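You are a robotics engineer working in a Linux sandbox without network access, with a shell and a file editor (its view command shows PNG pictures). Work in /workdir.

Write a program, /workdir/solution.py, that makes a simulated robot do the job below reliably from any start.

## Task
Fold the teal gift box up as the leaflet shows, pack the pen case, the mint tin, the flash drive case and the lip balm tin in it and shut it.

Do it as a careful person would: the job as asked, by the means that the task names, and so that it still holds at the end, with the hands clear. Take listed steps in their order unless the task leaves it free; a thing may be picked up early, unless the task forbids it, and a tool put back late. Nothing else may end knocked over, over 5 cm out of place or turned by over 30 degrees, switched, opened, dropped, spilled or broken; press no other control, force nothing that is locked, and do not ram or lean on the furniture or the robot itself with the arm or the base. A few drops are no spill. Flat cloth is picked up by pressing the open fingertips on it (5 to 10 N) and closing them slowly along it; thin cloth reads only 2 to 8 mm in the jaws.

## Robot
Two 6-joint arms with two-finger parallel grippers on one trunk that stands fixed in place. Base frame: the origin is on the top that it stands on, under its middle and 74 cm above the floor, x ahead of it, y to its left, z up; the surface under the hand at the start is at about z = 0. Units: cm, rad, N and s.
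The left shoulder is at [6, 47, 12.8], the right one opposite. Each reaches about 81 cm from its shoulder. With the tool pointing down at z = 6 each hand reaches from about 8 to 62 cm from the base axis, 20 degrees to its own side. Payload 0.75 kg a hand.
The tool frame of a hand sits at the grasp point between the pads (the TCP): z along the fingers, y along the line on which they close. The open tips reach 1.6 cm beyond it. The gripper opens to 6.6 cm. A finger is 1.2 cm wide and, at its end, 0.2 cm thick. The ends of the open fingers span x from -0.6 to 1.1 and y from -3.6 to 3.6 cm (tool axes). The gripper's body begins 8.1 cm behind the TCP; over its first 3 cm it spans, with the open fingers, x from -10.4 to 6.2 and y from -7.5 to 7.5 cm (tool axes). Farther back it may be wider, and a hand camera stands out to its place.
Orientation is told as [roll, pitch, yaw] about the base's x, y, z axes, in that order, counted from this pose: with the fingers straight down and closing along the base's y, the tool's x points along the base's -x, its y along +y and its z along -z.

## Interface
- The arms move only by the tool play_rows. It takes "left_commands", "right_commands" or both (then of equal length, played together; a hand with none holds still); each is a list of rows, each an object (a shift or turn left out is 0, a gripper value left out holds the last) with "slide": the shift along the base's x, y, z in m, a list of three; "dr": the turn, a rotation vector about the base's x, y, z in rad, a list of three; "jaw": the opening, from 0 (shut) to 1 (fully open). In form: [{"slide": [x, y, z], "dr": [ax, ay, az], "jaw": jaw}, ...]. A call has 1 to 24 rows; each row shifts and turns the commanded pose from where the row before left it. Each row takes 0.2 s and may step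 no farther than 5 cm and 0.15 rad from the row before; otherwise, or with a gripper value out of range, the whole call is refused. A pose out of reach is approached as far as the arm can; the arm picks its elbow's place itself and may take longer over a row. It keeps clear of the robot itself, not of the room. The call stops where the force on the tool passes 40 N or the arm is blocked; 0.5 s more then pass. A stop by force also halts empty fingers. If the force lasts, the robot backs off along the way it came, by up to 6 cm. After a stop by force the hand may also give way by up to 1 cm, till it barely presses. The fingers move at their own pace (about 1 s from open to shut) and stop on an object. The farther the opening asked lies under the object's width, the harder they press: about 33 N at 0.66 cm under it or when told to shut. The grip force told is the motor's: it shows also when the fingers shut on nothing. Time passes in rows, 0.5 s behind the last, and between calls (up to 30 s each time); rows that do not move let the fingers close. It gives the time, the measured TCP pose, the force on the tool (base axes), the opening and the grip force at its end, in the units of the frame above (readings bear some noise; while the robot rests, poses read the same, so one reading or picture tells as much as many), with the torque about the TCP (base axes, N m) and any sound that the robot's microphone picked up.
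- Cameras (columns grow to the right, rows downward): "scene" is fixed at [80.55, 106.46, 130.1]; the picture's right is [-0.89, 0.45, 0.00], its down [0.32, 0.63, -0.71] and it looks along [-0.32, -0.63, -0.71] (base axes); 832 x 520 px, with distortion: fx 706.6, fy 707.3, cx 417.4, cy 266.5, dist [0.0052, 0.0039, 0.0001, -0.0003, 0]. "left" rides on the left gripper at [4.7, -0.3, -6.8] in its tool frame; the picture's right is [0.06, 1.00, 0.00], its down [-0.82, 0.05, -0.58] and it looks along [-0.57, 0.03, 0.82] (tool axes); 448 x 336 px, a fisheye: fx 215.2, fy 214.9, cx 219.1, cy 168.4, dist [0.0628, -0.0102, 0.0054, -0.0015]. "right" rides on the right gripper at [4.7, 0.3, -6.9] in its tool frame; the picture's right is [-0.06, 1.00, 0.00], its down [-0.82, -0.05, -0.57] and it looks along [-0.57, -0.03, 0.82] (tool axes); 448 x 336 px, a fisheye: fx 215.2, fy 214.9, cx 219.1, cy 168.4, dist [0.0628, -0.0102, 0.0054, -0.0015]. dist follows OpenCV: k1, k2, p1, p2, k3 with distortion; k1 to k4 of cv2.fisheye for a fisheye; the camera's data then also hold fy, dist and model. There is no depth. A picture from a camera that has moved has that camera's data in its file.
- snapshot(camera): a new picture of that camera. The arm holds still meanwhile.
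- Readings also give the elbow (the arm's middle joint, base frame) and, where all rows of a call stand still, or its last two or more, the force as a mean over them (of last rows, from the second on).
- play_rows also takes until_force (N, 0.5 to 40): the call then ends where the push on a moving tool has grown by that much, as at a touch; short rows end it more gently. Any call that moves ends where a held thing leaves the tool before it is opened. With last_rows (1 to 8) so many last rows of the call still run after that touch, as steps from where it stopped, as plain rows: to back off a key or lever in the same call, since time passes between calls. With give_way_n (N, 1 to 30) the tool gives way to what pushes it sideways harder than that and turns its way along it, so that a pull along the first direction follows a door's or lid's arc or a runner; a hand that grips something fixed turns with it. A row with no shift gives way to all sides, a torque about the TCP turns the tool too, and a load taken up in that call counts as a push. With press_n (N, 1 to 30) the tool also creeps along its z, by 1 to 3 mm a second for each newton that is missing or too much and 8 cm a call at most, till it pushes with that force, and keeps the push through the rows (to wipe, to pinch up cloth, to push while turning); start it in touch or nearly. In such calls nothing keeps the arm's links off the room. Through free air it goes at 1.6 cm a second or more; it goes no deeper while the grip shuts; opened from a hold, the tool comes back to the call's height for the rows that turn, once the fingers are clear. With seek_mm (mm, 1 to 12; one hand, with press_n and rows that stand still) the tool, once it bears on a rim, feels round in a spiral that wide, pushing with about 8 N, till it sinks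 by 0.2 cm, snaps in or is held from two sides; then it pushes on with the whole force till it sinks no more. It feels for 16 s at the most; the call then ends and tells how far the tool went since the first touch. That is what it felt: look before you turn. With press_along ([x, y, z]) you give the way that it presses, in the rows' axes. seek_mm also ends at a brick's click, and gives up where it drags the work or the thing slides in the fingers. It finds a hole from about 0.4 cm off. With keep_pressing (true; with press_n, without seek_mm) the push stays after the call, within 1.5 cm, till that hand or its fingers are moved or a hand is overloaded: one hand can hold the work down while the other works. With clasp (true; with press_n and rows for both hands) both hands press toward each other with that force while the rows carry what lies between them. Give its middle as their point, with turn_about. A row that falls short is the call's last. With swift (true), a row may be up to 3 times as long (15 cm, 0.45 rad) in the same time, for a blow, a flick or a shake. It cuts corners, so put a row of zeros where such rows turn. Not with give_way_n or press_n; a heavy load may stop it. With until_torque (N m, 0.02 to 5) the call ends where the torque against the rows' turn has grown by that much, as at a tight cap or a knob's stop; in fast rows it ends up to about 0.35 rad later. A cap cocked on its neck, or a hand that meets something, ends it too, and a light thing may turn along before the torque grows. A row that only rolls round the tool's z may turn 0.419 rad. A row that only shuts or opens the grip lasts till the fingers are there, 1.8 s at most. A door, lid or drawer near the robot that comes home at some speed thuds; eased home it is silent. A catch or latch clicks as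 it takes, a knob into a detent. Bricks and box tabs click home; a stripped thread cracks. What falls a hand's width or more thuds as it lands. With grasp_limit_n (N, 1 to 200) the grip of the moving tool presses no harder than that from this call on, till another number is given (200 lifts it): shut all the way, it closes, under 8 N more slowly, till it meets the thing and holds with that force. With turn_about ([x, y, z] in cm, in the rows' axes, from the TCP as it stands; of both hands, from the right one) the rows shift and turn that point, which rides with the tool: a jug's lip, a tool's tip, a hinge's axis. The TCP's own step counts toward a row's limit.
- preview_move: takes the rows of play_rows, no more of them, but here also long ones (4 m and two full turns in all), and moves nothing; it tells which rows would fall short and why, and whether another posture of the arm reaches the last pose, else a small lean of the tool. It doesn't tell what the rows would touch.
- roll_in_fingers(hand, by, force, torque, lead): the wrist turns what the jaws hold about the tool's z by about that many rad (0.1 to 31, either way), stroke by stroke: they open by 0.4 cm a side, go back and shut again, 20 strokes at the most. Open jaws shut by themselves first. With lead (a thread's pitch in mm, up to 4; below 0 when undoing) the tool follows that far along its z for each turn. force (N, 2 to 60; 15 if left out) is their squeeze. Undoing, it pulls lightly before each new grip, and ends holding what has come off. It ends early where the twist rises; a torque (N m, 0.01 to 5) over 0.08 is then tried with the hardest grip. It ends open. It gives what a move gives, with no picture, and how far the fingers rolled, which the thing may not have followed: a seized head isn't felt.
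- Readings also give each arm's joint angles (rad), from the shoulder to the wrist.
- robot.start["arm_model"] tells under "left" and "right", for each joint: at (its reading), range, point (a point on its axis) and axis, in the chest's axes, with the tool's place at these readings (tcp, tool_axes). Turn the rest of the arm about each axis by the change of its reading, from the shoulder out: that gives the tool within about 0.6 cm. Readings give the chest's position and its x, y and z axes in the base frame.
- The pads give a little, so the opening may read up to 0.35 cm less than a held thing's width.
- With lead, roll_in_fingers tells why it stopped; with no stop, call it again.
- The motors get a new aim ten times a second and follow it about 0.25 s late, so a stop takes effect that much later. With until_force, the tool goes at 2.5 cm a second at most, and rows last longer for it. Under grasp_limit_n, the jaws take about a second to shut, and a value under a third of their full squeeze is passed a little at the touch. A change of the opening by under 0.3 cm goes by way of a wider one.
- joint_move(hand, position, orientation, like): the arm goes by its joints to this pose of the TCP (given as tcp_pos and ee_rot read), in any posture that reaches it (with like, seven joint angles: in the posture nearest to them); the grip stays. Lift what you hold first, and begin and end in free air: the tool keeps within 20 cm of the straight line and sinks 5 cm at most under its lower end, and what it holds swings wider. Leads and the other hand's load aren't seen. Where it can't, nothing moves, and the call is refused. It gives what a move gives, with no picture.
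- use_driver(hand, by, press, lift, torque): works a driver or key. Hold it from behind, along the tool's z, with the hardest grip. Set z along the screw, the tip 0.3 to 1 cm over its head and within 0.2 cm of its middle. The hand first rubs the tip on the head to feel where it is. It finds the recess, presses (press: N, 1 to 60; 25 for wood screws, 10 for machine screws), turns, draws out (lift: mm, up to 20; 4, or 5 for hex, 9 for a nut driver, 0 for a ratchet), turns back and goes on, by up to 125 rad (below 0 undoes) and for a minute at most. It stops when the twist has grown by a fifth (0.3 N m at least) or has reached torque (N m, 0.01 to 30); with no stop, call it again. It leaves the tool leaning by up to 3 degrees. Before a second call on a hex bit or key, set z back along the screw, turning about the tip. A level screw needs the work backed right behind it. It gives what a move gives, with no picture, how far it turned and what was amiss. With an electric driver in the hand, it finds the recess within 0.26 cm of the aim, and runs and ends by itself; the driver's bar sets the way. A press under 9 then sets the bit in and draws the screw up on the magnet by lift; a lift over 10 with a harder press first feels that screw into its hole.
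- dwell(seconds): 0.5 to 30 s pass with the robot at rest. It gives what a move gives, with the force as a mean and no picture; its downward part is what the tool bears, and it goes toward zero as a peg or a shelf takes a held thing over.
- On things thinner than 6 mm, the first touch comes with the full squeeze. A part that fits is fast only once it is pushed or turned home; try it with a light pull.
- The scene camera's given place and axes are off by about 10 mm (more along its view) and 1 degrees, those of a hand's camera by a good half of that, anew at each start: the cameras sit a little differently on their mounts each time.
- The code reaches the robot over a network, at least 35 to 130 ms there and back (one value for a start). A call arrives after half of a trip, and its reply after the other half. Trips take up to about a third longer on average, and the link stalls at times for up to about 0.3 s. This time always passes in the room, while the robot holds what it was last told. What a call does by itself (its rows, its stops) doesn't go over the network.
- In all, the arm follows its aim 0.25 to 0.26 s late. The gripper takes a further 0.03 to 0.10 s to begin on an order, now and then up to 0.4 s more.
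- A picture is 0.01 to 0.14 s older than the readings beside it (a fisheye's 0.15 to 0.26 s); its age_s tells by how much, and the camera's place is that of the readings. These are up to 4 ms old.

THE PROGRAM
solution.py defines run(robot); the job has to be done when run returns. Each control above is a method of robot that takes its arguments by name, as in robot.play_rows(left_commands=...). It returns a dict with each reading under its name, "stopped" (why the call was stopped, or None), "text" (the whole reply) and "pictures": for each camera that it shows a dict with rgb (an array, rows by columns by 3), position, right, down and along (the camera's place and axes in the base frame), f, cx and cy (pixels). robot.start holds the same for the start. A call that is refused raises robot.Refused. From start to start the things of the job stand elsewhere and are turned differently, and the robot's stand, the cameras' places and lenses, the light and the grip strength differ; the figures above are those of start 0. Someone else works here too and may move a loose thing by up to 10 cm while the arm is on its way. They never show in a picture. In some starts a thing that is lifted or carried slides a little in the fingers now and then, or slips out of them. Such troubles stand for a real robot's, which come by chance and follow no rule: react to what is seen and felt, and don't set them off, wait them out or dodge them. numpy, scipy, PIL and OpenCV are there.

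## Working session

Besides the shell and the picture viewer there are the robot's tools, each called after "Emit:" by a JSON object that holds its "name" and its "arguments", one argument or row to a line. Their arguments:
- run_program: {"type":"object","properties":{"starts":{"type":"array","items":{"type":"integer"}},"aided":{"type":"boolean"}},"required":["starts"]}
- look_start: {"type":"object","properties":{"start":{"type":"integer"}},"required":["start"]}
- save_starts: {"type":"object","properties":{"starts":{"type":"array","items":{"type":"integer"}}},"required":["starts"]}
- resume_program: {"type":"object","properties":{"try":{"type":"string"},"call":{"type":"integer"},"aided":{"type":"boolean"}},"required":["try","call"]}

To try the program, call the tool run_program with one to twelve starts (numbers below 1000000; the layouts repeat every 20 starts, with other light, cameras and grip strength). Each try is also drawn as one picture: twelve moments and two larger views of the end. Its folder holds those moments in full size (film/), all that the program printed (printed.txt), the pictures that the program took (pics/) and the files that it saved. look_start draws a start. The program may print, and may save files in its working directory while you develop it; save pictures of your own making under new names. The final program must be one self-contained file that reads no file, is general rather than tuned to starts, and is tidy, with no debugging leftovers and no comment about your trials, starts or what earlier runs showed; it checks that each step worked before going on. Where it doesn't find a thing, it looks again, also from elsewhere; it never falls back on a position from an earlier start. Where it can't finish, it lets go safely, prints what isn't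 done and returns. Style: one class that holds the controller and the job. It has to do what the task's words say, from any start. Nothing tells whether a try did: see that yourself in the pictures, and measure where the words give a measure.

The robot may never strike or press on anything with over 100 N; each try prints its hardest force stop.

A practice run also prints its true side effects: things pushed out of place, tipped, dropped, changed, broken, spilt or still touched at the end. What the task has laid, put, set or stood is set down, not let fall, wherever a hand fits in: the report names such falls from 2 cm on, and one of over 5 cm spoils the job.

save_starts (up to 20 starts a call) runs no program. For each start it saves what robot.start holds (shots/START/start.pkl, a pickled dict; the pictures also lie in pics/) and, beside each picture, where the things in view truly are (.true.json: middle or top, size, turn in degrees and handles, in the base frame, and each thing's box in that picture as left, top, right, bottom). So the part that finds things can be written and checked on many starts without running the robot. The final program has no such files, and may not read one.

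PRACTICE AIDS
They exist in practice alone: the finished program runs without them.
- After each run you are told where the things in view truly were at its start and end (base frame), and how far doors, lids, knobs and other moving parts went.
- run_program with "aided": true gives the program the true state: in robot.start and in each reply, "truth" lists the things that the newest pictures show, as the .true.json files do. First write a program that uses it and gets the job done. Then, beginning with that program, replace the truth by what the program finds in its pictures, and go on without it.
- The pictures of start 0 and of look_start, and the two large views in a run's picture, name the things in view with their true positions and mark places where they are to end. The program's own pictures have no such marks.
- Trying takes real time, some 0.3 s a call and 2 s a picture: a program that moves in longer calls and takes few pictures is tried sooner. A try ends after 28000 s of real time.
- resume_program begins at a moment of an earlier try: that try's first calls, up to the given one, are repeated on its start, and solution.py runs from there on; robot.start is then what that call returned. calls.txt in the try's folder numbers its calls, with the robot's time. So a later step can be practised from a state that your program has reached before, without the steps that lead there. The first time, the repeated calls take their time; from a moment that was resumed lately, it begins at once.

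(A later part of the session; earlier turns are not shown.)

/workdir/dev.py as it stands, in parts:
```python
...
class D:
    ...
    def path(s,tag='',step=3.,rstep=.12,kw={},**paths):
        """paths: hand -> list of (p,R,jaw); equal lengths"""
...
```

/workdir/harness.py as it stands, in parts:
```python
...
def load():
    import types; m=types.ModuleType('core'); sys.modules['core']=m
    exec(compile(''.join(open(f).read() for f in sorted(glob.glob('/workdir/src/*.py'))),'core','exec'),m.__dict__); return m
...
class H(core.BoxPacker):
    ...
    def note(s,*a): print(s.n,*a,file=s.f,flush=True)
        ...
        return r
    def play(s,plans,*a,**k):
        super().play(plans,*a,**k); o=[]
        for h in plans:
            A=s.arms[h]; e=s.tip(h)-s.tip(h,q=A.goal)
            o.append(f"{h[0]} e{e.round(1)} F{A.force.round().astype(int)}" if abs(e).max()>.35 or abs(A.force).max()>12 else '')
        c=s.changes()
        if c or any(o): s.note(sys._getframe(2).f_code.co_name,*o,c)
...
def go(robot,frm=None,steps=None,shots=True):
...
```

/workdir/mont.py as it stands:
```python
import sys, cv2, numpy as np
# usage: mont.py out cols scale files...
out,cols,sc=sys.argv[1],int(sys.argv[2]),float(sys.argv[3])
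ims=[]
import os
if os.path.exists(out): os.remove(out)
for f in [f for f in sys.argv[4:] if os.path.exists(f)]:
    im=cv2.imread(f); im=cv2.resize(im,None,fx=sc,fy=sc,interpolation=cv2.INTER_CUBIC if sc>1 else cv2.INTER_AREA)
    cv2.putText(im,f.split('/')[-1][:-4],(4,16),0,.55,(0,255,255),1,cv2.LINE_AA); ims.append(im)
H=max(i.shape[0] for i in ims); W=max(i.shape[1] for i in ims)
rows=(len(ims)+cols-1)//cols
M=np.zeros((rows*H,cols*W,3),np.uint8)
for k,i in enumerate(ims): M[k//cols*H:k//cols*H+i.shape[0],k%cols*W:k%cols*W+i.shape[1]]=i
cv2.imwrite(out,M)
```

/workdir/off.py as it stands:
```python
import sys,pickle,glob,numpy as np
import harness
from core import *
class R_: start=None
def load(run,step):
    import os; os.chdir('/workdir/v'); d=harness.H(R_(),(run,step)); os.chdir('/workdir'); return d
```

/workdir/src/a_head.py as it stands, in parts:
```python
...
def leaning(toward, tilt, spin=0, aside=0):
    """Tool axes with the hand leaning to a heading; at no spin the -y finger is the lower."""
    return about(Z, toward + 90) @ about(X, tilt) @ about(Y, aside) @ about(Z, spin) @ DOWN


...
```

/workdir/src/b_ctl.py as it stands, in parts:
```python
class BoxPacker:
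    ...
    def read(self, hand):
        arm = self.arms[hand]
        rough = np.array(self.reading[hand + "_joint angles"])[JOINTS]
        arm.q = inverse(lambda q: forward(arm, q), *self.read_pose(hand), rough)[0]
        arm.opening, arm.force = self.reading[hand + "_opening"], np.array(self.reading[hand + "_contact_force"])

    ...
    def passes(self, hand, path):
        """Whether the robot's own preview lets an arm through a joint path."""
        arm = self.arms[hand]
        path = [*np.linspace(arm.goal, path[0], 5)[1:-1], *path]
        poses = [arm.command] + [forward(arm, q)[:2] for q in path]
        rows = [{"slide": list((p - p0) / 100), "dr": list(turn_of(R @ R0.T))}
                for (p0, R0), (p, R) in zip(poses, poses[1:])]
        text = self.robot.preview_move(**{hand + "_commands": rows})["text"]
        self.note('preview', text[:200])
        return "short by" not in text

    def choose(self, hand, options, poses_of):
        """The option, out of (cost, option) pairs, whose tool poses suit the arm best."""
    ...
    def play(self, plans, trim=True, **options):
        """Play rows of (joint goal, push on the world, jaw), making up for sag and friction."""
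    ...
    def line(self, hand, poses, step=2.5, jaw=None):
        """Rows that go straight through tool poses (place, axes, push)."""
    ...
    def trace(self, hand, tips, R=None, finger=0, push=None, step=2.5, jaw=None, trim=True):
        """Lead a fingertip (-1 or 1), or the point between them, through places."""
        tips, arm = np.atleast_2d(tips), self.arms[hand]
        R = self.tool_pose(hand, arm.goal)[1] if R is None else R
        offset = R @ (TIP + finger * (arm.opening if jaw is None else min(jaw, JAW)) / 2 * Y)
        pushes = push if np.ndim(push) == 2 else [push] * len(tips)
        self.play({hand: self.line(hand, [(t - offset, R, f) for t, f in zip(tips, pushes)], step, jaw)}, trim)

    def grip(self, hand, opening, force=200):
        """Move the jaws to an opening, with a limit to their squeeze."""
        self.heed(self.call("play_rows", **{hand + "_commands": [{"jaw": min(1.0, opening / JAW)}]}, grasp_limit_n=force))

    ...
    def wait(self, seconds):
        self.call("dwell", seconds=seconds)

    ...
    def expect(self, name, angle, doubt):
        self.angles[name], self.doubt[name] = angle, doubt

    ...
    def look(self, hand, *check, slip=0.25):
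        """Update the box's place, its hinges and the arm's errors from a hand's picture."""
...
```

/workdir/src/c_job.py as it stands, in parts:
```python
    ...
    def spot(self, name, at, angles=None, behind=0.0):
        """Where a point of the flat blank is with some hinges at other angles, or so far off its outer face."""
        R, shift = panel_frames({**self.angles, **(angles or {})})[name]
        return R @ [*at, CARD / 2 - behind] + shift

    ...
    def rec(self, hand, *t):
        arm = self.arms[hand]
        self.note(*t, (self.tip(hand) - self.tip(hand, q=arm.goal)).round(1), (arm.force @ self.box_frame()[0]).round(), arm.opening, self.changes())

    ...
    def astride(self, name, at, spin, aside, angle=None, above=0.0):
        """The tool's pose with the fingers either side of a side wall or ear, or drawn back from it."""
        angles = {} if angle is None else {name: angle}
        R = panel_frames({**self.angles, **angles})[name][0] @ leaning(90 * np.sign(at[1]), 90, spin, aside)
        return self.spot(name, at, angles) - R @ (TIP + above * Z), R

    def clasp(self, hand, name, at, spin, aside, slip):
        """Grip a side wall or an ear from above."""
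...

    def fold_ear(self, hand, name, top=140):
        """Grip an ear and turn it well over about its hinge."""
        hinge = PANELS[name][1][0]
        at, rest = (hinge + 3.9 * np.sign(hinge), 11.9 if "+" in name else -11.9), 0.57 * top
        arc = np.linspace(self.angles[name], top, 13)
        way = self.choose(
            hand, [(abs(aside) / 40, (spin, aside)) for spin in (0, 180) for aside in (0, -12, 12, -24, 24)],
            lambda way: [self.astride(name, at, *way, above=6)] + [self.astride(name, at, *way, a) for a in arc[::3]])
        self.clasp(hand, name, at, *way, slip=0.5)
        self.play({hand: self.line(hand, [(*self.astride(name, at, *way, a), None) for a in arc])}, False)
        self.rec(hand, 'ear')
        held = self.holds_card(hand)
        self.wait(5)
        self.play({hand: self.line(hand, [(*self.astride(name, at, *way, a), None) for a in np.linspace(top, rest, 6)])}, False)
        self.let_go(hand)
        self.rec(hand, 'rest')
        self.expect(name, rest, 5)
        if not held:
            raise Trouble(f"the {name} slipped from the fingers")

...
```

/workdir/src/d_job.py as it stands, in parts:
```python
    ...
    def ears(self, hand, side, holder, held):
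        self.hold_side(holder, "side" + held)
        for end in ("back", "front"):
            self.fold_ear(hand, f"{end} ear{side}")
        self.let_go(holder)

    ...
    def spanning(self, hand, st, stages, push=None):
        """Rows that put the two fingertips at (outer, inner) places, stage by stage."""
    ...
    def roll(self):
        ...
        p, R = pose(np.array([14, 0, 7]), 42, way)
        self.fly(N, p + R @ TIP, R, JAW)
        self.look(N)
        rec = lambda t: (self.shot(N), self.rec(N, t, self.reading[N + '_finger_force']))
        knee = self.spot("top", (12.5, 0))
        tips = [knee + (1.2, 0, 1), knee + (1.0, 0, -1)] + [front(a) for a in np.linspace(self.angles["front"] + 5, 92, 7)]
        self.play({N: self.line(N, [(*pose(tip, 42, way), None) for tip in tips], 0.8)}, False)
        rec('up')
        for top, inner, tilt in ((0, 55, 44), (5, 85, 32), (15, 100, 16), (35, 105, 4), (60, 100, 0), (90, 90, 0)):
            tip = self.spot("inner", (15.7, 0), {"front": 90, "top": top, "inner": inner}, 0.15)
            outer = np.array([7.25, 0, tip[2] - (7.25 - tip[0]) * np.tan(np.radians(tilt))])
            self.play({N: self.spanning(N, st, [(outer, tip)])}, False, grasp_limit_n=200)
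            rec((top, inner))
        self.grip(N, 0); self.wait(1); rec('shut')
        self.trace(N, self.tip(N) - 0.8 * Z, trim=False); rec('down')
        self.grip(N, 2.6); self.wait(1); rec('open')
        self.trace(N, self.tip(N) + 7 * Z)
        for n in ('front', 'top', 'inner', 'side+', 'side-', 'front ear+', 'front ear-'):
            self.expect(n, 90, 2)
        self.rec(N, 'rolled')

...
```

View /workdir/v/m.png

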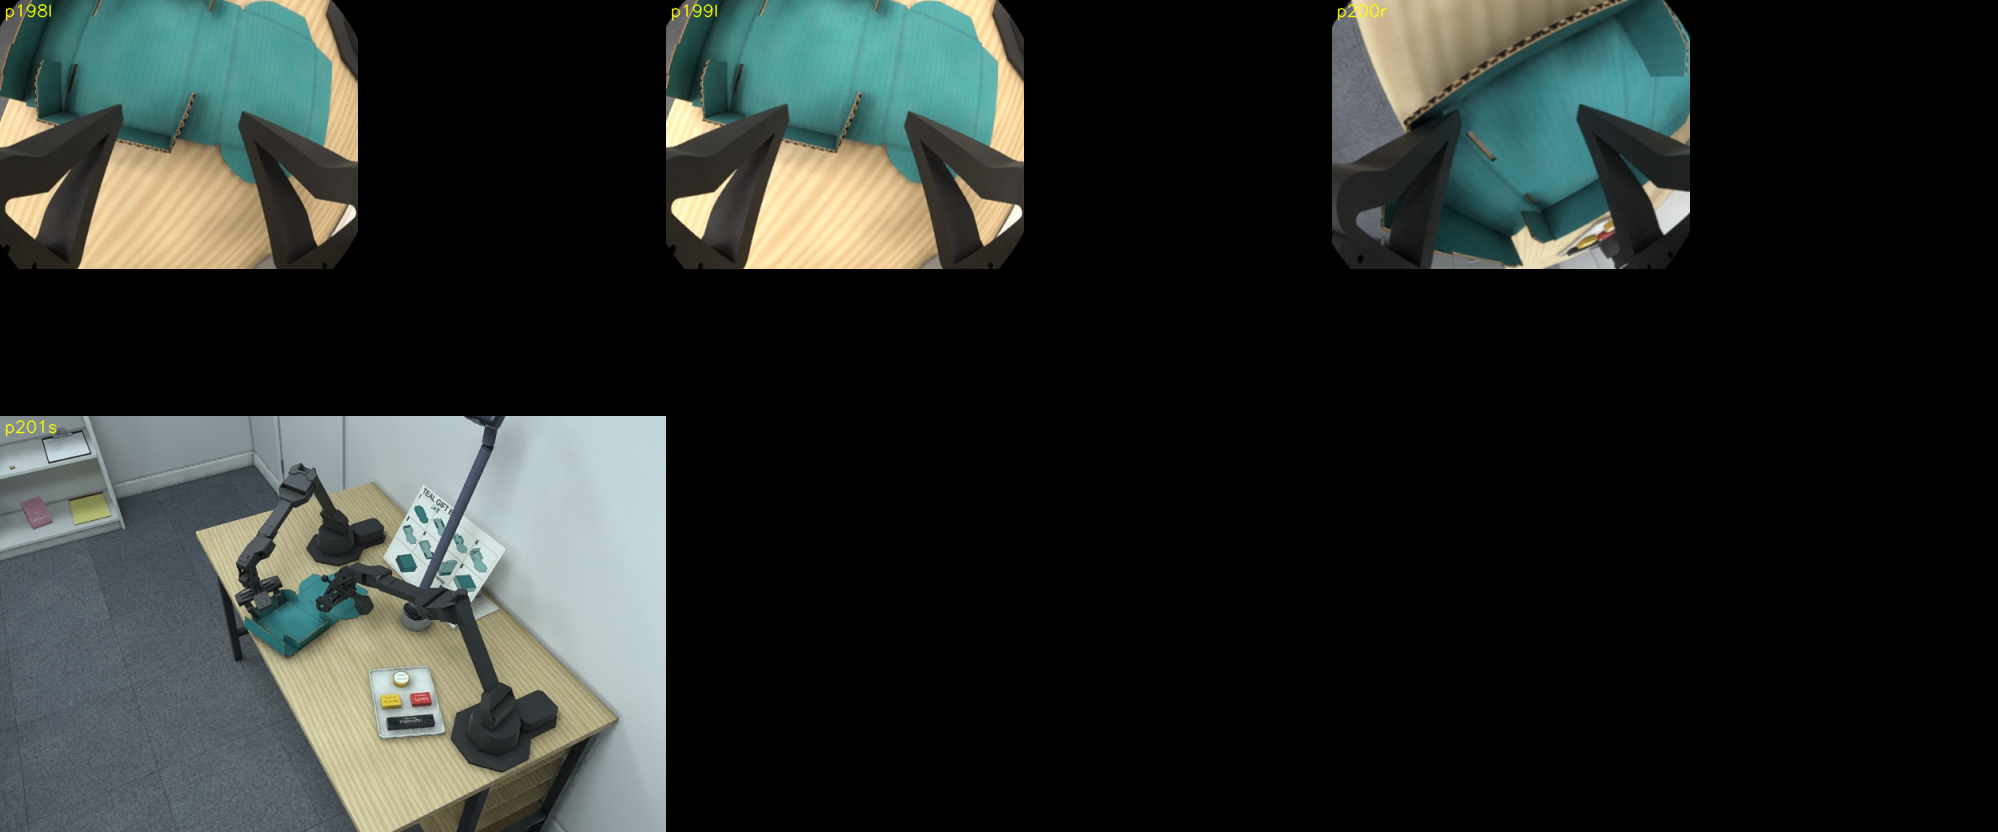

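```bash
cd /workdir; grep -c preview runs/043_start0/calls.txt; sed -n '198,204p' runs/043_start0/calls.txt | cut -c1-100; python - <<'E'
s=open('harness.py').read()
s=s.replace("    def play(s,plans","    def passes(s,*a):\n        s.n+=1; return super().passes(*a)\n    def play(s,plans")
open('harness.py','w').write(s)
s=open('src/b_ctl.py').read()
s=s.replace("        self.note('preview', text[:200])\n","        if 'every row is in reach' not in text: self.note('preview', text[:200])\n")
open('src/b_ctl.py','w').write(s)
import pickle
from off import *
st=pickle.load(open('runs/043_start0/states.pkl','rb'))
st['roll']['n']=201
pickle.dump(st,open('runs/043_start0/states.pkl','wb'))
E
```

```text
10
198 407.2 s play_rows
199 408.6 s play_rows
200 409.6 s dwell
201 409.7 s snapshot
202 415.1 s play_rows
203 416.9 s play_rows
204 422.3 s play_rows
```

Emit:
{"name": "resume_program", "arguments": {
  "try": "043_start0",
  "call": 201,
  "aided": true
}}

```text
start 0: the program ran to its end; ended at 457 s after 33 calls; force stops 1, the hardest at 48 N; side effects: gift box inner is still touched; picture: runs/045_start0/film.png
truly, at the start (base frame, cm): teal gift box middle [30.0, -12.0, 0.2], turned 90.0 degrees; pen case middle [23.4, 33.9, 1.4], turned -22.0 degrees; teal gift box inside top [29.8, -12.0, 0.3], turned 90.0 degrees; mint tin middle [16.7, 28.5, 1.3], turned -22.0 degrees; flash drive case middle [24.7, 25.4, 1.4], turned -22.0 degrees; lip balm tin middle [17.9, 19.8, 1.4], turned -22.0 degrees; teal gift box left front ear middle [39.7, -24.0, 0.2], turned to -0.0 degrees (shut 90.0, open 0.0); teal gift box left side middle [30.0, -24.0, 0.2], turned to 0.0 degrees (shut 90.0, open 0.0); teal gift box left back ear middle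 [20.5, -24.0, 0.2], turned to 0.0 degrees (shut 90.0, open 0.0); gift tray middle [20.5, 26.5, 0.6], turned -22.0 degrees; teal gift box front wall middle [39.5, -12.0, 0.2], turned to -0.0 degrees (shut 90.0, open 0.0); teal gift box wall top middle [42.2, -12.0, 0.2], turned to -0.0 degrees (shut 90.0, open 0.0); teal gift box inner wall middle [44.8, -12.0, 0.2], turned to 0.0 degrees (shut 90.0, open 0.0); teal gift box left lid wing middle [11.1, -23.0, 0.2], turned to 0.0 degrees (shut 90.0, open 0.0); teal gift box back wall middle [20.4, -12.0, 0.2], turned to -0.0 degrees (shut 90.0, open 0.0)
truly, at the end (base frame, cm): teal gift box middle [30.8, -15.0, 0.2], turned 86.0 degrees; pen case middle [23.4, 33.9, 1.4], turned -22.0 degrees; teal gift box inside top [30.6, -15.0, 0.3], turned 86.0 degrees; mint tin middle [16.7, 28.5, 1.3], turned -22.0 degrees; flash drive case middle [24.7, 25.4, 1.4], turned -22.0 degrees; lip balm tin middle [17.9, 19.8, 1.4], turned -22.0 degrees; teal gift box inner wall middle [36.5, -15.4, 5.6], turned to 92.2 degrees (shut 90.0, open 0.0); teal gift box wall top middle [38.8, -15.5, 5.1], turned to 3.0 degrees (shut 90.0, open 0.0); teal gift box front wall middle [38.3, -15.5, 2.5], turned to 80.2 degrees (shut 90.0, open 0.0); teal gift box back wall middle [21.3, -14.4, 0.2], turned to 0.1 degrees (shut 90.0, open 0.0); teal gift box right back ear middle [24.0, -7.0, 3.0], turned to 80.1 degrees (shut 90.0, open 0.0); teal gift box left front ear middle [37.3, -22.7, 3.1], turned to 87.0 degrees (shut 90.0, open 0.0); teal gift box right side middle [31.4, -4.9, 2.5], turned to 78.1 degrees (shut 90.0, open 0.0); teal gift box right front ear middle [38.2, -8.2, 3.1], turned to 87.0 degrees (shut 90.0, open 0.0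); teal gift box left back ear middle [23.1, -22.1, 3.0], turned to 80.6 degrees (shut 90.0, open 0.0); teal gift box left side middle [30.2, -25.1, 2.5], turned to 78.1 degrees (shut 90.0, open 0.0)
truly, parts that move: teal gift box left front ear turns from 90 (shut) to 0 (open) degrees: -0 at the start, -0 to 99 on the way, 87 at the end; teal gift box left side turns from 90 (shut) to 0 (open) degrees: 0 at the start, 0 to 78.1 on the way, 78.1 at the end; teal gift box left back ear turns from 90 (shut) to 0 (open) degrees: 0 at the start, 0 to 80.6 on the way, 80.6 at the end; teal gift box front wall turns from 90 (shut) to 0 (open) degrees: -0 at the start, -0 to 90.7 on the way, 80.2 at the end; teal gift box wall top turns from 90 (shut) to 0 (open) degrees: -0 at the start, -0.1 to 3 on the way, 3 at the end; teal gift box inner wall turns from 90 (shut) to 0 (open) degrees: 0 at the start, 0 to 92.2 on the way, 92.2 at the end; teal gift box left lid wing turns from 90 (shut) to 0 (open) degrees: 0 at the start, 0 to 0 on the way, 0 at the end; teal gift box back wall turns from 90 (shut) to 0 (open) degrees: -0 at the start, -0.1 to 0.1 on the way, 0.1 at the end
```

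```bash
cd /workdir; V=1 W=250 ./L; python mont.py v/m.png 3 1 runs/045_start0/p*[lr].png
```

```text
## runs/045_start0
201 ===== roll 409.6
208 look l  247/261 d [-0.46  0.19 -0.02] be-=81~2(81) 
214 touch left 0.08 [-0.6  0.3  5.6]
215 roll l e[-0.1  0.1 -0.1] F[  5 -14  20] 
216 choose -0.02 (180, -24)
220 look r  251/263 d [0.39 0.03 0.02]  
221 go r e[ 0.5 -0.  -0. ] F[12  4 -3] fe-=96 s-=72 front=87 inner=72 s+=75 fe+=89 box[30.7, -15.1, 0.2, 86.0, 0]
222 up 0.1 [ 0.5 -0.  -0. ] [11.  5. -3.] 6.58 
223 go  fe-=98 s-=73 front=90 top=-0 inner=70 fe+=94
224 (0, 55) 0.9 [ 0.1 -0.1  0.2] [-4. -3.  1.] 3.73 
225 go r e[ 0.3 -0.   1.1] F[ 7 -1  7] fe-=97 s-=74 top=1 inner=74 fe+=93
226 (5, 85) 1.4 [ 0.3 -0.   1.1] [ 7. -1.  7.] 3.99 
227 go r e[0.3 0.1 2.1] F[ 2 -6 15] fe-=99 s-=75 inner=80 s+=76 fe+=95
228 (15, 100) 3.2 [0.3 0.1 2.1] [ 2. -6. 15.] 3.5 
229 go r e[0.7 0.2 3.2] F[ -2 -11  29] fe-=88 s-=77 front=82 inner=91 s+=78 fe+=87
230 (35, 105) 3.0 [0.7 0.2 3.2] [ -2. -11.  29.] 2.81 
231   TXT ['stopped in row 2 (right hand): the force on the tool passed its limit at 48 N (the readings are from after the stop); the commanded pose is now the measured one']
231 TROUBLE a move ended early (stopped in row 2 (right hand): the force on the tool passed its limit at 48 N (the readings are from after the stop); the commanded pose is now the measured one)
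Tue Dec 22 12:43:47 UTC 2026
```

View /workdir/v/m.png

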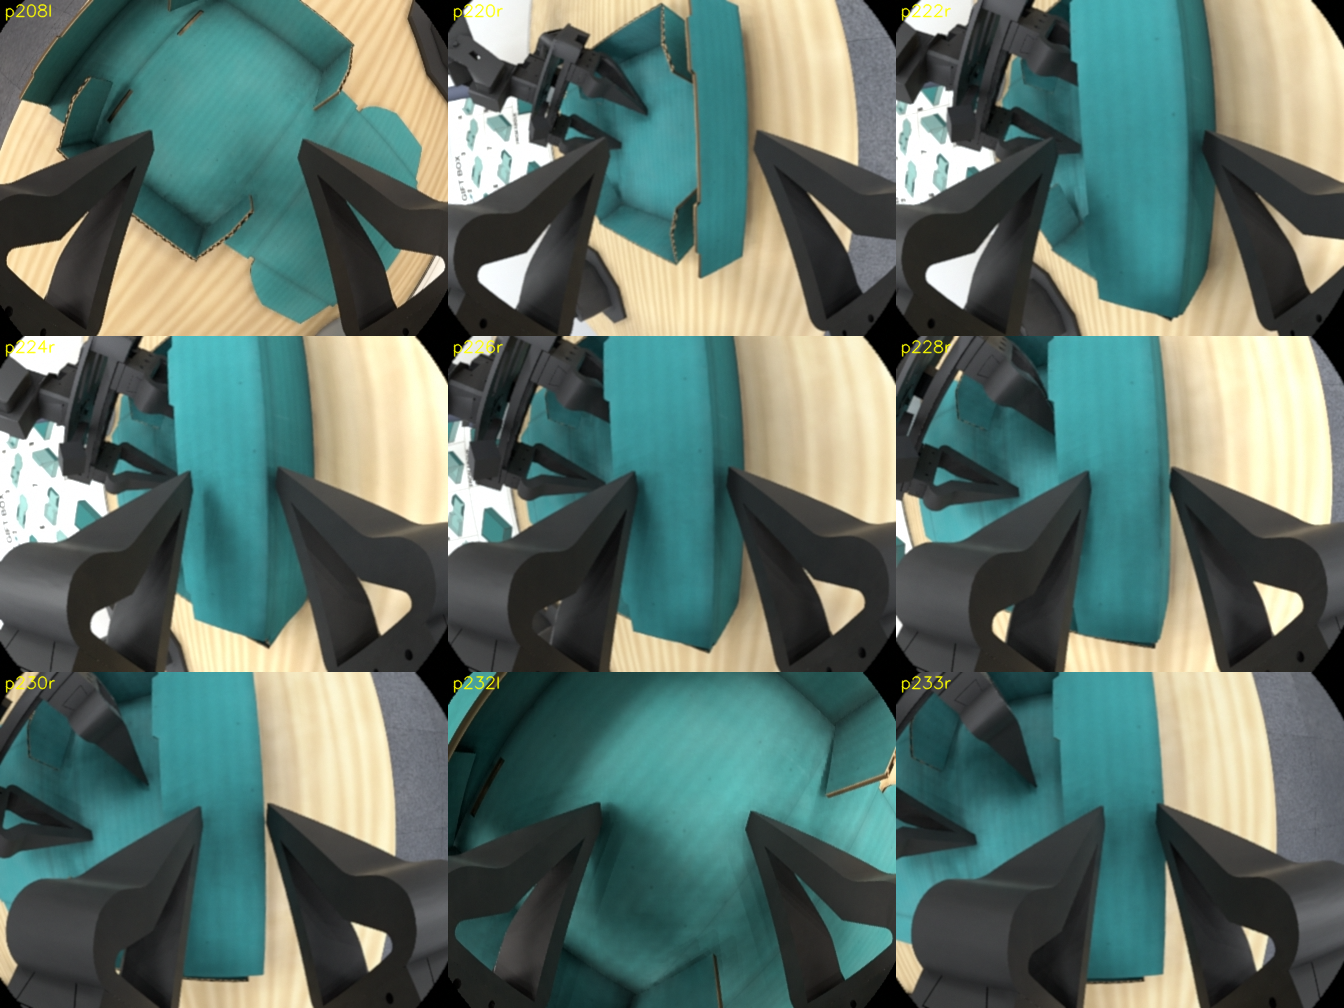

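```bash
cd /workdir; python - <<'E'
import pickle
from off import *
for run in ('043_start0','043_start6'):
    L=[l.split() for l in open(f'runs/{run}/calls.txt')]
    real=[0]+[int(l[0]) for l in L if 'preview' not in l[-1]]
    st=pickle.load(open(f'runs/{run}/states.pkl','rb'))
    for k,v in st.items():
        if not(run=='043_start0' and k=='roll'): v['n']=real[v['n']]
    print({k:v['n'] for k,v in st.items()})
    pickle.dump(st,open(f'runs/{run}/states.pkl','wb'))
s=open('src/c_job.py').read()
s=s.replace('''    def fold_ear(self''','''    def press_over(self, hand, name, last=160):
        """Push a raised side wall nearly flat, so that it springs back to upright."""
        sign = 1 if "+" in name else -1

        def poses(way, angles, behind=CARD / 2):
            R = leaning(90 * sign, *way)
            finger = TIP + (1 if way[1] else -1) * 2.5 * Y
            return [(self.spot(name, (0, 13.1 * sign), {name: a}, behind) - R @ finger, R) for a in angles]

        way = self.choose(
            hand, [(abs(aside) / 40 + abs(tilt - 30) / 40, (tilt, spin, aside))
                   for tilt in (20, 30) for spin in (0, 180) for aside in (0, -15, 15)],
            lambda way: poses(way, (60, 110, last)))
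        p, R = poses(way, [self.angles[name] - 8], 1.0)[0]
        self.fly(hand, p + R @ TIP + 3 * Z, R, 5, 9)
        self.look(hand)
        arc = poses(way, [self.angles[name] - 8], 1.0) + poses(way, np.linspace(self.angles[name], last, 10))
        self.play({hand: self.line(hand, [(*pose, -5 * Z * (k > 6)) for k, pose in enumerate(arc)], 1.0)}, False)
        self.rec(hand, 'over')
        self.wait(8)
        self.play({hand: self.line(hand, [(*pose, None) for pose in poses(way, np.linspace(last, 80, 7))], 1.0)}, False)
        self.trace(hand, self.tip(hand) + 4 * Z)
        self.rec(hand, 'rest')
        self.expect(name, 90, 2)

    def fold_ear(self''')
open('src/c_job.py','w').write(s)
s=open('src/d_job.py').read()
s=s.replace('''"side" + held)
''','''"side" + held)
        self.press_over(hand, "side" + side)
''')
open('src/d_job.py','w').write(s)
E
cat > solution.py <<'E'
import sys; sys.path.insert(0,'/workdir')
import harness
def run(robot): harness.go(robot, frm=('043_start0','ears_far'))
E
```

```text
{'find_blank': 0, 'sides': 15, 'ears_far': 77, 'ears_near': 110, 'inner': 144, 'front': 171, 'move': 189, 'roll': 201, 'end': 239}
{'find_blank': 0, 'sides': 15, 'ears_far': 91, 'ears_near': 124}
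```

Emit:
{"name": "resume_program", "arguments": {
  "try": "043_start0",
  "call": 77,
  "aided": true
}}

```text
start 0: the program ran to its end; ended at 496 s after 175 calls; force stops 1, the hardest at 40 N; side effects: gift box is still touched; gift box front is still touched; gift box roll is still touched; gift box inner is still touched; picture: runs/046_start0/film.png
truly, at the start (base frame, cm): teal gift box middle [30.0, -12.0, 0.2], turned 90.0 degrees; pen case middle [23.4, 33.9, 1.4], turned -22.0 degrees; teal gift box inside top [29.8, -12.0, 0.3], turned 90.0 degrees; mint tin middle [16.7, 28.5, 1.3], turned -22.0 degrees; flash drive case middle [24.7, 25.4, 1.4], turned -22.0 degrees; lip balm tin middle [17.9, 19.8, 1.4], turned -22.0 degrees; teal gift box left front ear middle [39.7, -24.0, 0.2], turned to -0.0 degrees (shut 90.0, open 0.0); teal gift box left side middle [30.0, -24.0, 0.2], turned to 0.0 degrees (shut 90.0, open 0.0); teal gift box left back ear middle [20.5, -24.0, 0.2], turned to 0.0 degrees (shut 90.0, open 0.0); gift tray middle [20.5, 26.5, 0.6], turned -22.0 degrees; teal gift box front wall middle [39.5, -12.0, 0.2], turned to -0.0 degrees (shut 90.0, open 0.0); teal gift box wall top middle [42.2, -12.0, 0.2], turned to -0.0 degrees (shut 90.0, open 0.0); teal gift box inner wall middle [44.8, -12.0, 0.2], turned to 0.0 degrees (shut 90.0, open 0.0); teal gift box left lid wing middle [11.1, -23.0, 0.2], turned to 0.0 degrees (shut 90.0, open 0.0); teal gift box back wall middle [20.4, -12.0, 0.2], turned to -0.0 degrees (shut 90.0, open 0.0)
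truly, at the end (base frame, cm): teal gift box middle [30.8, -14.7, 0.2], turned 87.0 degrees; pen case middle [23.4, 33.9, 1.4], turned -22.0 degrees; teal gift box inside top [30.7, -14.7, 0.3], turned 87.0 degrees; mint tin middle [16.7, 28.5, 1.3], turned -22.0 degrees; flash drive case middle [24.7, 25.4, 1.4], turned -22.0 degrees; lip balm tin middle [17.9, 19.8, 1.4], turned -22.0 degrees; teal gift box wall top middle [37.9, -15.1, 5.2], turned to 5.9 degrees (shut 90.0, open 0.0); teal gift box inner wall middle [36.0, -15.0, 4.2], turned to 118.0 degrees (shut 90.0, open 0.0); teal gift box front wall middle [38.0, -15.1, 2.5], turned to 90.4 degrees (shut 90.0, open 0.0); teal gift box back wall middle [21.3, -14.2, 0.2], turned to 0.0 degrees (shut 90.0, open 0.0); teal gift box right back ear middle [24.0, -7.0, 2.8], turned to 80.1 degrees (shut 90.0, open 0.0); teal gift box right side middle [31.4, -4.8, 2.5], turned to 83.3 degrees (shut 90.0, open 0.0); teal gift box left back ear middle [23.1, -21.7, 2.8], turned to 79.2 degrees (shut 90.0, open 0.0); teal gift box left side middle [30.3, -24.6, 2.5], turned to 83.3 degrees (shut 90.0, open 0.0); teal gift box lid middle [12.3, -13.7, 0.2], turned to -0.0 degrees (shut 90.0, open 0.0); teal gift box right lid wing middle [12.6, -2.7, 0.2], turned to 0.2 degrees (shut 90.0, open 0.0)
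truly, parts that move: teal gift box left front ear turns from 90 (shut) to 0 (open) degrees: -0 at the start, -44.3 to 136.9 on the way, 89.4 at the end; teal gift box left side turns from 90 (shut) to 0 (open) degrees: 0 at the start, 0 to 152.7 on the way, 83.3 at the end; teal gift box left back ear turns from 90 (shut) to 0 (open) degrees: 0 at the start, -44.8 to 136.4 on the way, 79.2 at the end; teal gift box front wall turns from 90 (shut) to 0 (open) degrees: -0 at the start, -0.2 to 90.4 on the way, 90.4 at the end; teal gift box wall top turns from 90 (shut) to 0 (open) degrees: -0 at the start, -0.4 to 11.5 on the way, 5.9 at the end; teal gift box inner wall turns from 90 (shut) to 0 (open) degrees: 0 at the start, 0 to 128 on the way, 118 at the end; teal gift box left lid wing turns from 90 (shut) to 0 (open) degrees: 0 at the start, 0 to 0.2 on the way, 0.2 at the end; teal gift box back wall turns from 90 (shut) to 0 (open) degrees: -0 at the start, -1.1 to 0.2 on the way, 0 at the end
```

```bash
cd /workdir; V=1 W=170 ./L
```

```text
## runs/046_start0
77 ===== ears_far 162.4
78 choose 1.0 (0, 0)
81 look r  110/124 d [-0.11 -0.6   0.1 ] s+=87~4(74) 
83 clasp side- [-0.  0. -0.] [ 1. -1.  4.] 0.17 s-=72 box[30.2, -12.4, 0.2, 92.0, 0]
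84 choose 1.0 (30, 0, 0)
86 press_over  box[30.2, -12.4, 0.2, 91.0, 0]
88 look l  173/183 d [-0.07 -0.08 -0.11]  
89 ears l e[0.2 0.6 0.7] F[-9 23 16] front=0 s+=140 be+=-5 fe+=-5 box[30.4, -12.6, 0.2, 91.0, 0]
89 over [0.2 0.6 0.7] [-9. 23. 16.] 5.09 
90 wait s+=148 be+=-28 fe+=-28
91 ears  s+=88 be+=-12 fe+=-12 box[30.3, -12.4, 0.2, 91.0, 0]
92 rest [ 0.1  0.1 -0.2] [-0.  0. -4.] 5.0 
93 choose 0.7 (0, -12)
96 look l  92/108 d [-0.13  0.04 -0.13]  
98 clasp back ear+ [-0.1 -0.   0.1] [ 2. -1.  6.] 0.19 s+=89 be+=-0
100 ears  be+=139
100 ear [-0.  -0.   0.1] [-2.  9.  1.] 0.18 
102 ears  be+=80
104 let_go  s+=88
104 rest [-0.   0.2 -0.3] [ 0.  1. -3.] 2.18 
105 choose -0.15 (180, 24)
108 look l  95/126 d [ 0.13 -0.44  0.23] s-=71~5(71) ['s+', 'fe+']
110 clasp front ear+ [ 0.1 -0.1 -0.1] [-6. 10.  0.] 0.17 fe+=-1
112 ears  s+=86 fe+=136 box[30.2, -12.2, 0.2, 91.0, 0]
112 ear [-0.  -0.1  0. ] [-9. 11. -1.] 0.19 
114 ears  s-=70 s+=88 fe+=79
116 rest [ 0.1 -0.1 -0.1] [  6. -10.  -0.] 2.17 
118 ===== ears_near 246.8
119 choose 0.8 (0, 0)
122 look l  136/200 d [-0.46  0.37 -0.01] be+=78~4(80) ['s+']
124 clasp side+ [-0.1  0.  -0.1] [-0.  1.  5.] 0.19 box[30.1, -12.6, 0.2, 90.0, 0]
125 choose 1.0 (30, 0, 0)
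128 look r  126/145 d [ 0.35 -0.33  0.04] be+=79~3(80) 
129 ears r e[ 0.2 -0.5  0.8] F[-13 -22  27] fe-=-6 s-=141 be-=-6 s+=90 box[30.4, -12.3, 0.2, 91.0, 0]
129 over [ 0.2 -0.5  0.8] [-13. -22.  27.] 5.01 
130 wait fe-=-44 s-=153 be-=-45
131 ears  fe-=-19 s-=90 be-=-20 box[30.4, -12.3, 0.2, 90.0, 0]
132 rest [ 0.  -0.1 -0.1] [ 0.  0. -4.] 4.98 
133 choose -0.04 (180, 24)
135 clasp  s+=89
137 look r  123/130 d [-0.29  0.08  0.03] be+=81~2(80) 
139 clasp back ear- [-0.1 -0.  -0.1] [-0. -1.  4.] 0.19 be-=-1
141 ears  be-=136 box[30.2, -12.6, 0.2, 90.0, 0]
141 ear [-0.1  0.1 -0. ] [-4. -5.  4.] 0.19 
143 ears  be-=80 box[30.3, -12.6, 0.2, 91.0, 0]
145 let_go  box[30.3, -12.6, 0.2, 90.0, 0]
145 rest [ 0.  -0.1  0.1] [-0.  1. -5.] 2.19 
146 choose 0.08 (0, -24)
149 look r  100/121 d [-0.02  0.02 -0.01] fe+=80~2(79) 
150 fold_ear  fe-=-17
151 clasp front ear- [ 0.2 -0.2  0.1] [-4. -6.  1.] 0.22 fe-=-0 box[30.3, -12.6, 0.2, 91.0, 0]
153 ears  fe-=137
153 ear [-0.1 -0.   0. ] [-6. -4. -0.] 0.21 
155 ears  fe-=79 s+=88
157 rest [ 0.  -0.  -0.2] [-0.  1. -4.] 2.17 
159 let_go l e[ 0.1  0.  -0.4] F[ 0  1 -3] box[30.2, -12.6, 0.2, 90.0, 0]
159 ===== inner 329.3
160 inner l e[-0.1  0.  -0. ] F[-7 12 -5] 
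162 choose 0.31 ((12.5, 0), 0, 0)
165 look r  67/69 d [0.26 0.23 0.03] fe-=80~3(79) 
170 touch right 0.16 [-3.7 -3.1  5.1]
171 fold_up r e[ 0.  0. -0.] F[ 4  5 16] 
171 P [ 0.  0. -0.] [ 4.  5. 16.] 5.35 
172 G [ 0.  -0.  -0.1] [ 2.  2. 13.] 4.31 box[30.5, -12.6, 0.2, 90.0, 0]
173 fold_up r e[-0.2 -0.3  0.1] F[ 3  3 20] top=6 inner=44 box[29.8, -12.7, 0.2, 89.0, 0]
173 R [-0.2 -0.3  0.1] [ 3.  3. 20.] 4.18 
174 wait top=3 inner=47
175 fold_up  top=-0 inner=24
178 look r  64/66 d [0.48 0.52 0.03] inner=23~3(24) fe-=80~2(79) 
180 fold_up r e[0.2 0.2 1.1] F[8 7 9] be-=79 top=8 inner=74 box[29.8, -12.5, 0.2, 89.0, 0]
181 fold_up  box[29.6, -12.6, 0.2, 89.0, 0]
182 fold_up  top=6 inner=124 box[29.3, -12.8, 0.2, 88.0, 0]
182 crease [-0.1 -0.1  0.1] [-1. -2. 10.] 0.15 
183 wait top=3 inner=128
184 fold_up  top=1 inner=72 box[29.6, -12.9, 0.2, 89.0, 0]
186 ===== front 394.2
187 choose 0.32 ((7.15, 0), 0, 0)
188 front r e[-0.   0.  -0.5] F[2 4 2] 
190 look r  92/126 d [ 0.09  0.13 -0.01] inner=75~2(72) fe-=81~2(79) ['s+', 'fe+']
191 lever r e[ 0.1 -0.   0.4] F[1 1 2] 
196 touch right -0.01 [-2.7 -3.5  6.1]
197 front r e[ 0. -0. -0.] F[ 2  3 15] 
197 P [ 0. -0. -0.] [ 2.  3. 15.] 6.56 
198 G [ 0.1 -0.1 -0. ] [ 1.  1. 11.] 4.97 inner=85 box[29.8, -12.9, 0.2, 89.0, 0]
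199 front r e[-0.2 -0.4  0.4] F[-6 -6 25] fe-=82 s-=84 front=48 top=6 inner=88 s+=84 fe+=82 box[28.9, -13.0, 0.2, 87.0, 0]
199 R [-0.2 -0.4  0.4] [-6. -6. 25.] 4.61 
201 front  fe-=80 front=26 top=2 inner=76 fe+=79 box[28.5, -12.9, 0.2, 88.0, 0]
204 look r  171/198 d [ 1.17  0.31 -0.04] front=27~2(26) 
204 ===== move 426.8
212 touch right -0.1 [-0.4 -1.6  7.8]
213 slide r e[-0. -0. -0.] F[ 4  6 12] 
214 slide r e[-0.4 -0.2  0.1] F[1 4 1] box[30.5, -14.9, 0.2, 86.0, 0]
215 slide  box[30.5, -15.1, 0.2, 86.0, 0]
217 look r  121/128 d [ 0.99 -0.36 -0.01]  
217 ===== roll 445.6
224 look l  250/265 d [ 0.07 -0.25 -0.08] be-=80~2(79) 
230 touch left 0.03 [ 0.1 -2.8  6.3]
231 roll l e[-0.1  0.1 -0.1] F[  4 -13  20] 
232 choose -0.08 (180, -24)
236 look r  234/251 d [0.19 0.05 0.03]  
237 go r e[ 0.4 -0.2 -0.1] F[11  3 -4] fe-=89 s-=82 front=88 s+=81 fe+=89 box[30.5, -14.9, 0.2, 86.0, 0]
238 up 0.1 [ 0.4 -0.2 -0.1] [11.  4. -4.] 6.57 
239 go  box[30.4, -14.9, 0.1, 85.0, 0]
240 (0, 55) 1.2 [ 0.2 -0.3  0.2] [-5. -3.  0.] 3.71 
241 go r e[ 0.7 -0.2  1.4] F[ 8 -1  7] fe-=88 front=83 inner=78 fe+=88
242 (5, 85) 0.1 [ 0.7 -0.2  1.4] [8. 0. 7.] 3.94 
243 go r e[ 0.4 -0.1  1.2] F[5 1 3] front=86 top=4 inner=99
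244 (15, 100) 1.3 [ 0.4 -0.1  1.2] [5. 1. 3.] 3.36 
245 go r e[ 0.2 -0.   1.8] F[ 0 -5 14] fe-=90 front=90 top=8 inner=108 fe+=90
246 (35, 105) 1.8 [ 0.2 -0.   1.8] [-0. -5. 14.] 2.74 
247 go r e[-0.1  0.1  2.3] F[ -9 -10  19] top=12 inner=112 s+=83 box[30.5, -14.8, 0.1, 86.0, 0]
248 (60, 100) 15.2 [-0.1  0.1  2.3] [ -9. -10.  19.] 2.41 
249   TXT ['stopped in row 2 (right hand): the force on the tool passed its limit at 40 N (the readings are from after the stop); the commanded pose is now the measured o
249 TROUBLE a move ended early (stopped in row 2 (right hand): the force on the tool passed its limit at 40 N (the readings are from after the stop); the commanded pose i
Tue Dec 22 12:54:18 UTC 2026
```

```bash
cd /workdir; python - <<'E'
s=open('src/c_job.py').read()
s=s.replace("def fold_ear(self, hand, name, top=140):","def fold_ear(self, hand, name, top=158):")
s=s.replace('''(hinge + 3.9 * np.sign(hinge), 11.9 if "+" in name else -11.9), 0.57 * top''','''(hinge + 3.7 * np.sign(hinge), 12.6 if "+" in name else -12.6), 0.57 * top''')
s=s.replace('''        arc = np.linspace(self.angles[name], top, 13)
        way = self.choose(
            hand, [(abs(aside) / 40, (spin, aside)) for spin in (0, 180) for aside in (0, -12, 12, -24, 24)],
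            lambda way: [self.astride(name, at, *way, above=6)] + [self.astride(name, at, *way, a) for a in arc[::3]])
        self.clasp(hand, name, at, *way, slip=0.5)
''','''        way = self.choose(
            hand, [(abs(aside) / 40, (spin, aside)) for spin in (0, 180) for aside in (0, -12, 12, -24, 24)],
            lambda way: [self.astride(name, at, *way, above=6)]
            + [self.astride(name, at, *way, a) for a in np.linspace(self.angles[name], top, 5)])
        self.clasp(hand, name, at, *way, slip=0.5)
        arc = np.linspace(self.angles[name], top, 14)
''')
s=s.replace('''        arc = poses(way, [self.angles[name] - 8], 1.0) + poses(way, np.linspace(self.angles[name], last, 10))
        self.play({hand: self.line(hand, [(*pose, -5 * Z * (k > 6)) for k, pose in enumerate(arc)], 1.0)}, False)
        self.rec(hand, 'over')
        self.wait(8)
''','''        arc = poses(way, [self.angles[name] - 8], 1.0) + poses(way, np.linspace(self.angles[name], last - 24, 8))
        self.play({hand: self.line(hand, [(*pose, None) for pose in arc], 1.0)}, False)
        for pose in poses(way, last - np.array([16, 10, 5, 0])):
            if np.linalg.norm(self.arms[hand].force) < 28:
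                self.play({hand: self.line(hand, [(*pose, -5 * Z)])}, False)
            self.wait(2.5)
            self.rec(hand, 'over')
''')
s=s.replace('''        self.expect(name, 90, 2)

    def fold_ear''','''        self.expect(name, 90, 2)
        for end in ("front", "back"):
            self.expect(f"{end} ear{name[-1]}", -12, 8)

    def fold_ear''')
open('src/c_job.py','w').write(s)
s=open('src/d_job.py').read()
a=s.index("        for top, inner, tilt in ((0, 55"); b=s.index("        self.grip(N, 0); self.wait(1); rec('shut')")
s=s[:a]+'''        for top, inner, tilt in ((0, 62, 42), (3, 85, 30), (6, 105, 16), (9, 122, 6), (14, 136, 0), (40, 126, 0), (75, 102, 0)):
            tip = self.spot("inner", (16.1, 0), {"front": 90, "top": top, "inner": inner}, 0.15)
            outer = np.array([7.25, 0, tip[2] - (7.25 - tip[0]) * np.tan(np.radians(tilt))])
            self.play({N: self.spanning(N, st, [(outer, tip)], (-3, 0, -8 * (inner > 70)))}, False, grasp_limit_n=200)
            self.wait(0.6)
            rec((top, inner))
'''+s[b:]
open('src/d_job.py','w').write(s)
E
```

```text
(no output)
```

Emit:
{"name": "resume_program", "arguments": {
  "try": "043_start0",
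  "call": 77,
  "aided": true
}}

```text
start 0: the program ran to its end; ended at 521 s after 184 calls; force stops 0; side effects: gift box front is still touched; gift box inner is still touched; picture: runs/047_start0/film.png
truly, at the start (base frame, cm): teal gift box middle [30.0, -12.0, 0.2], turned 90.0 degrees; pen case middle [23.4, 33.9, 1.4], turned -22.0 degrees; teal gift box inside top [29.8, -12.0, 0.3], turned 90.0 degrees; mint tin middle [16.7, 28.5, 1.3], turned -22.0 degrees; flash drive case middle [24.7, 25.4, 1.4], turned -22.0 degrees; lip balm tin middle [17.9, 19.8, 1.4], turned -22.0 degrees; teal gift box left front ear middle [39.7, -24.0, 0.2], turned to -0.0 degrees (shut 90.0, open 0.0); teal gift box left side middle [30.0, -24.0, 0.2], turned to 0.0 degrees (shut 90.0, open 0.0); teal gift box left back ear middle [20.5, -24.0, 0.2], turned to 0.0 degrees (shut 90.0, open 0.0); gift tray middle [20.5, 26.5, 0.6], turned -22.0 degrees; teal gift box front wall middle [39.5, -12.0, 0.2], turned to -0.0 degrees (shut 90.0, open 0.0); teal gift box wall top middle [42.2, -12.0, 0.2], turned to -0.0 degrees (shut 90.0, open 0.0); teal gift box inner wall middle [44.8, -12.0, 0.2], turned to 0.0 degrees (shut 90.0, open 0.0); teal gift box left lid wing middle [11.1, -23.0, 0.2], turned to 0.0 degrees (shut 90.0, open 0.0); teal gift box back wall middle [20.4, -12.0, 0.2], turned to -0.0 degrees (shut 90.0, open 0.0)
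truly, at the end (base frame, cm): teal gift box middle [30.5, -15.0, 0.2], turned 85.0 degrees; pen case middle [23.4, 33.9, 1.4], turned -22.0 degrees; teal gift box inside top [30.3, -15.0, 0.3], turned 85.0 degrees; mint tin middle [16.7, 28.5, 1.3], turned -22.0 degrees; flash drive case middle [24.7, 25.4, 1.4], turned -22.0 degrees; lip balm tin middle [17.9, 19.8, 1.4], turned -22.0 degrees; teal gift box wall top middle [37.9, -15.7, 5.2], turned to 5.3 degrees (shut 90.0, open 0.0); teal gift box inner wall middle [35.9, -15.5, 4.4], turned to 119.2 degrees (shut 90.0, open 0.0); teal gift box front wall middle [37.8, -15.7, 2.5], turned to 86.3 degrees (shut 90.0, open 0.0); teal gift box back wall middle [21.0, -14.1, 0.2], turned to 0.1 degrees (shut 90.0, open 0.0); teal gift box right back ear middle [24.4, -7.3, 2.6], turned to 90.5 degrees (shut 90.0, open 0.0); teal gift box right front ear middle [38.0, -8.8, 2.6], turned to 89.3 degrees (shut 90.0, open 0.0); teal gift box right side middle [31.4, -5.3, 2.5], turned to 87.9 degrees (shut 90.0, open 0.0); teal gift box left back ear middle [23.0, -21.4, 2.6], turned to 89.5 degrees (shut 90.0, open 0.0); teal gift box left side middle [29.6, -24.7, 2.5], turned to 87.0 degrees (shut 90.0, open 0.0); teal gift box lid middle [12.1, -13.2, 0.2], turned to -0.0 degrees (shut 90.0, open 0.0)
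truly, parts that move: teal gift box left front ear turns from 90 (shut) to 0 (open) degrees: -0 at the start, -35.2 to 150.6 on the way, 89 at the end; teal gift box left side turns from 90 (shut) to 0 (open) degrees: 0 at the start, 0 to 150.4 on the way, 87 at the end; teal gift box left back ear turns from 90 (shut) to 0 (open) degrees: 0 at the start, -35.7 to 153.9 on the way, 89.5 at the end; teal gift box front wall turns from 90 (shut) to 0 (open) degrees: -0 at the start, -0.4 to 90.5 on the way, 86.3 at the end; teal gift box wall top turns from 90 (shut) to 0 (open) degrees: -0 at the start, -0.6 to 7.3 on the way, 5.3 at the end; teal gift box inner wall turns from 90 (shut) to 0 (open) degrees: 0 at the start, 0 to 128.6 on the way, 119.2 at the end; teal gift box left lid wing turns from 90 (shut) to 0 (open) degrees: 0 at the start, 0 to 0.2 on the way, 0.2 at the end; teal gift box back wall turns from 90 (shut) to 0 (open) degrees: -0 at the start, -0.5 to 0.2 on the way, 0.1 at the end
```

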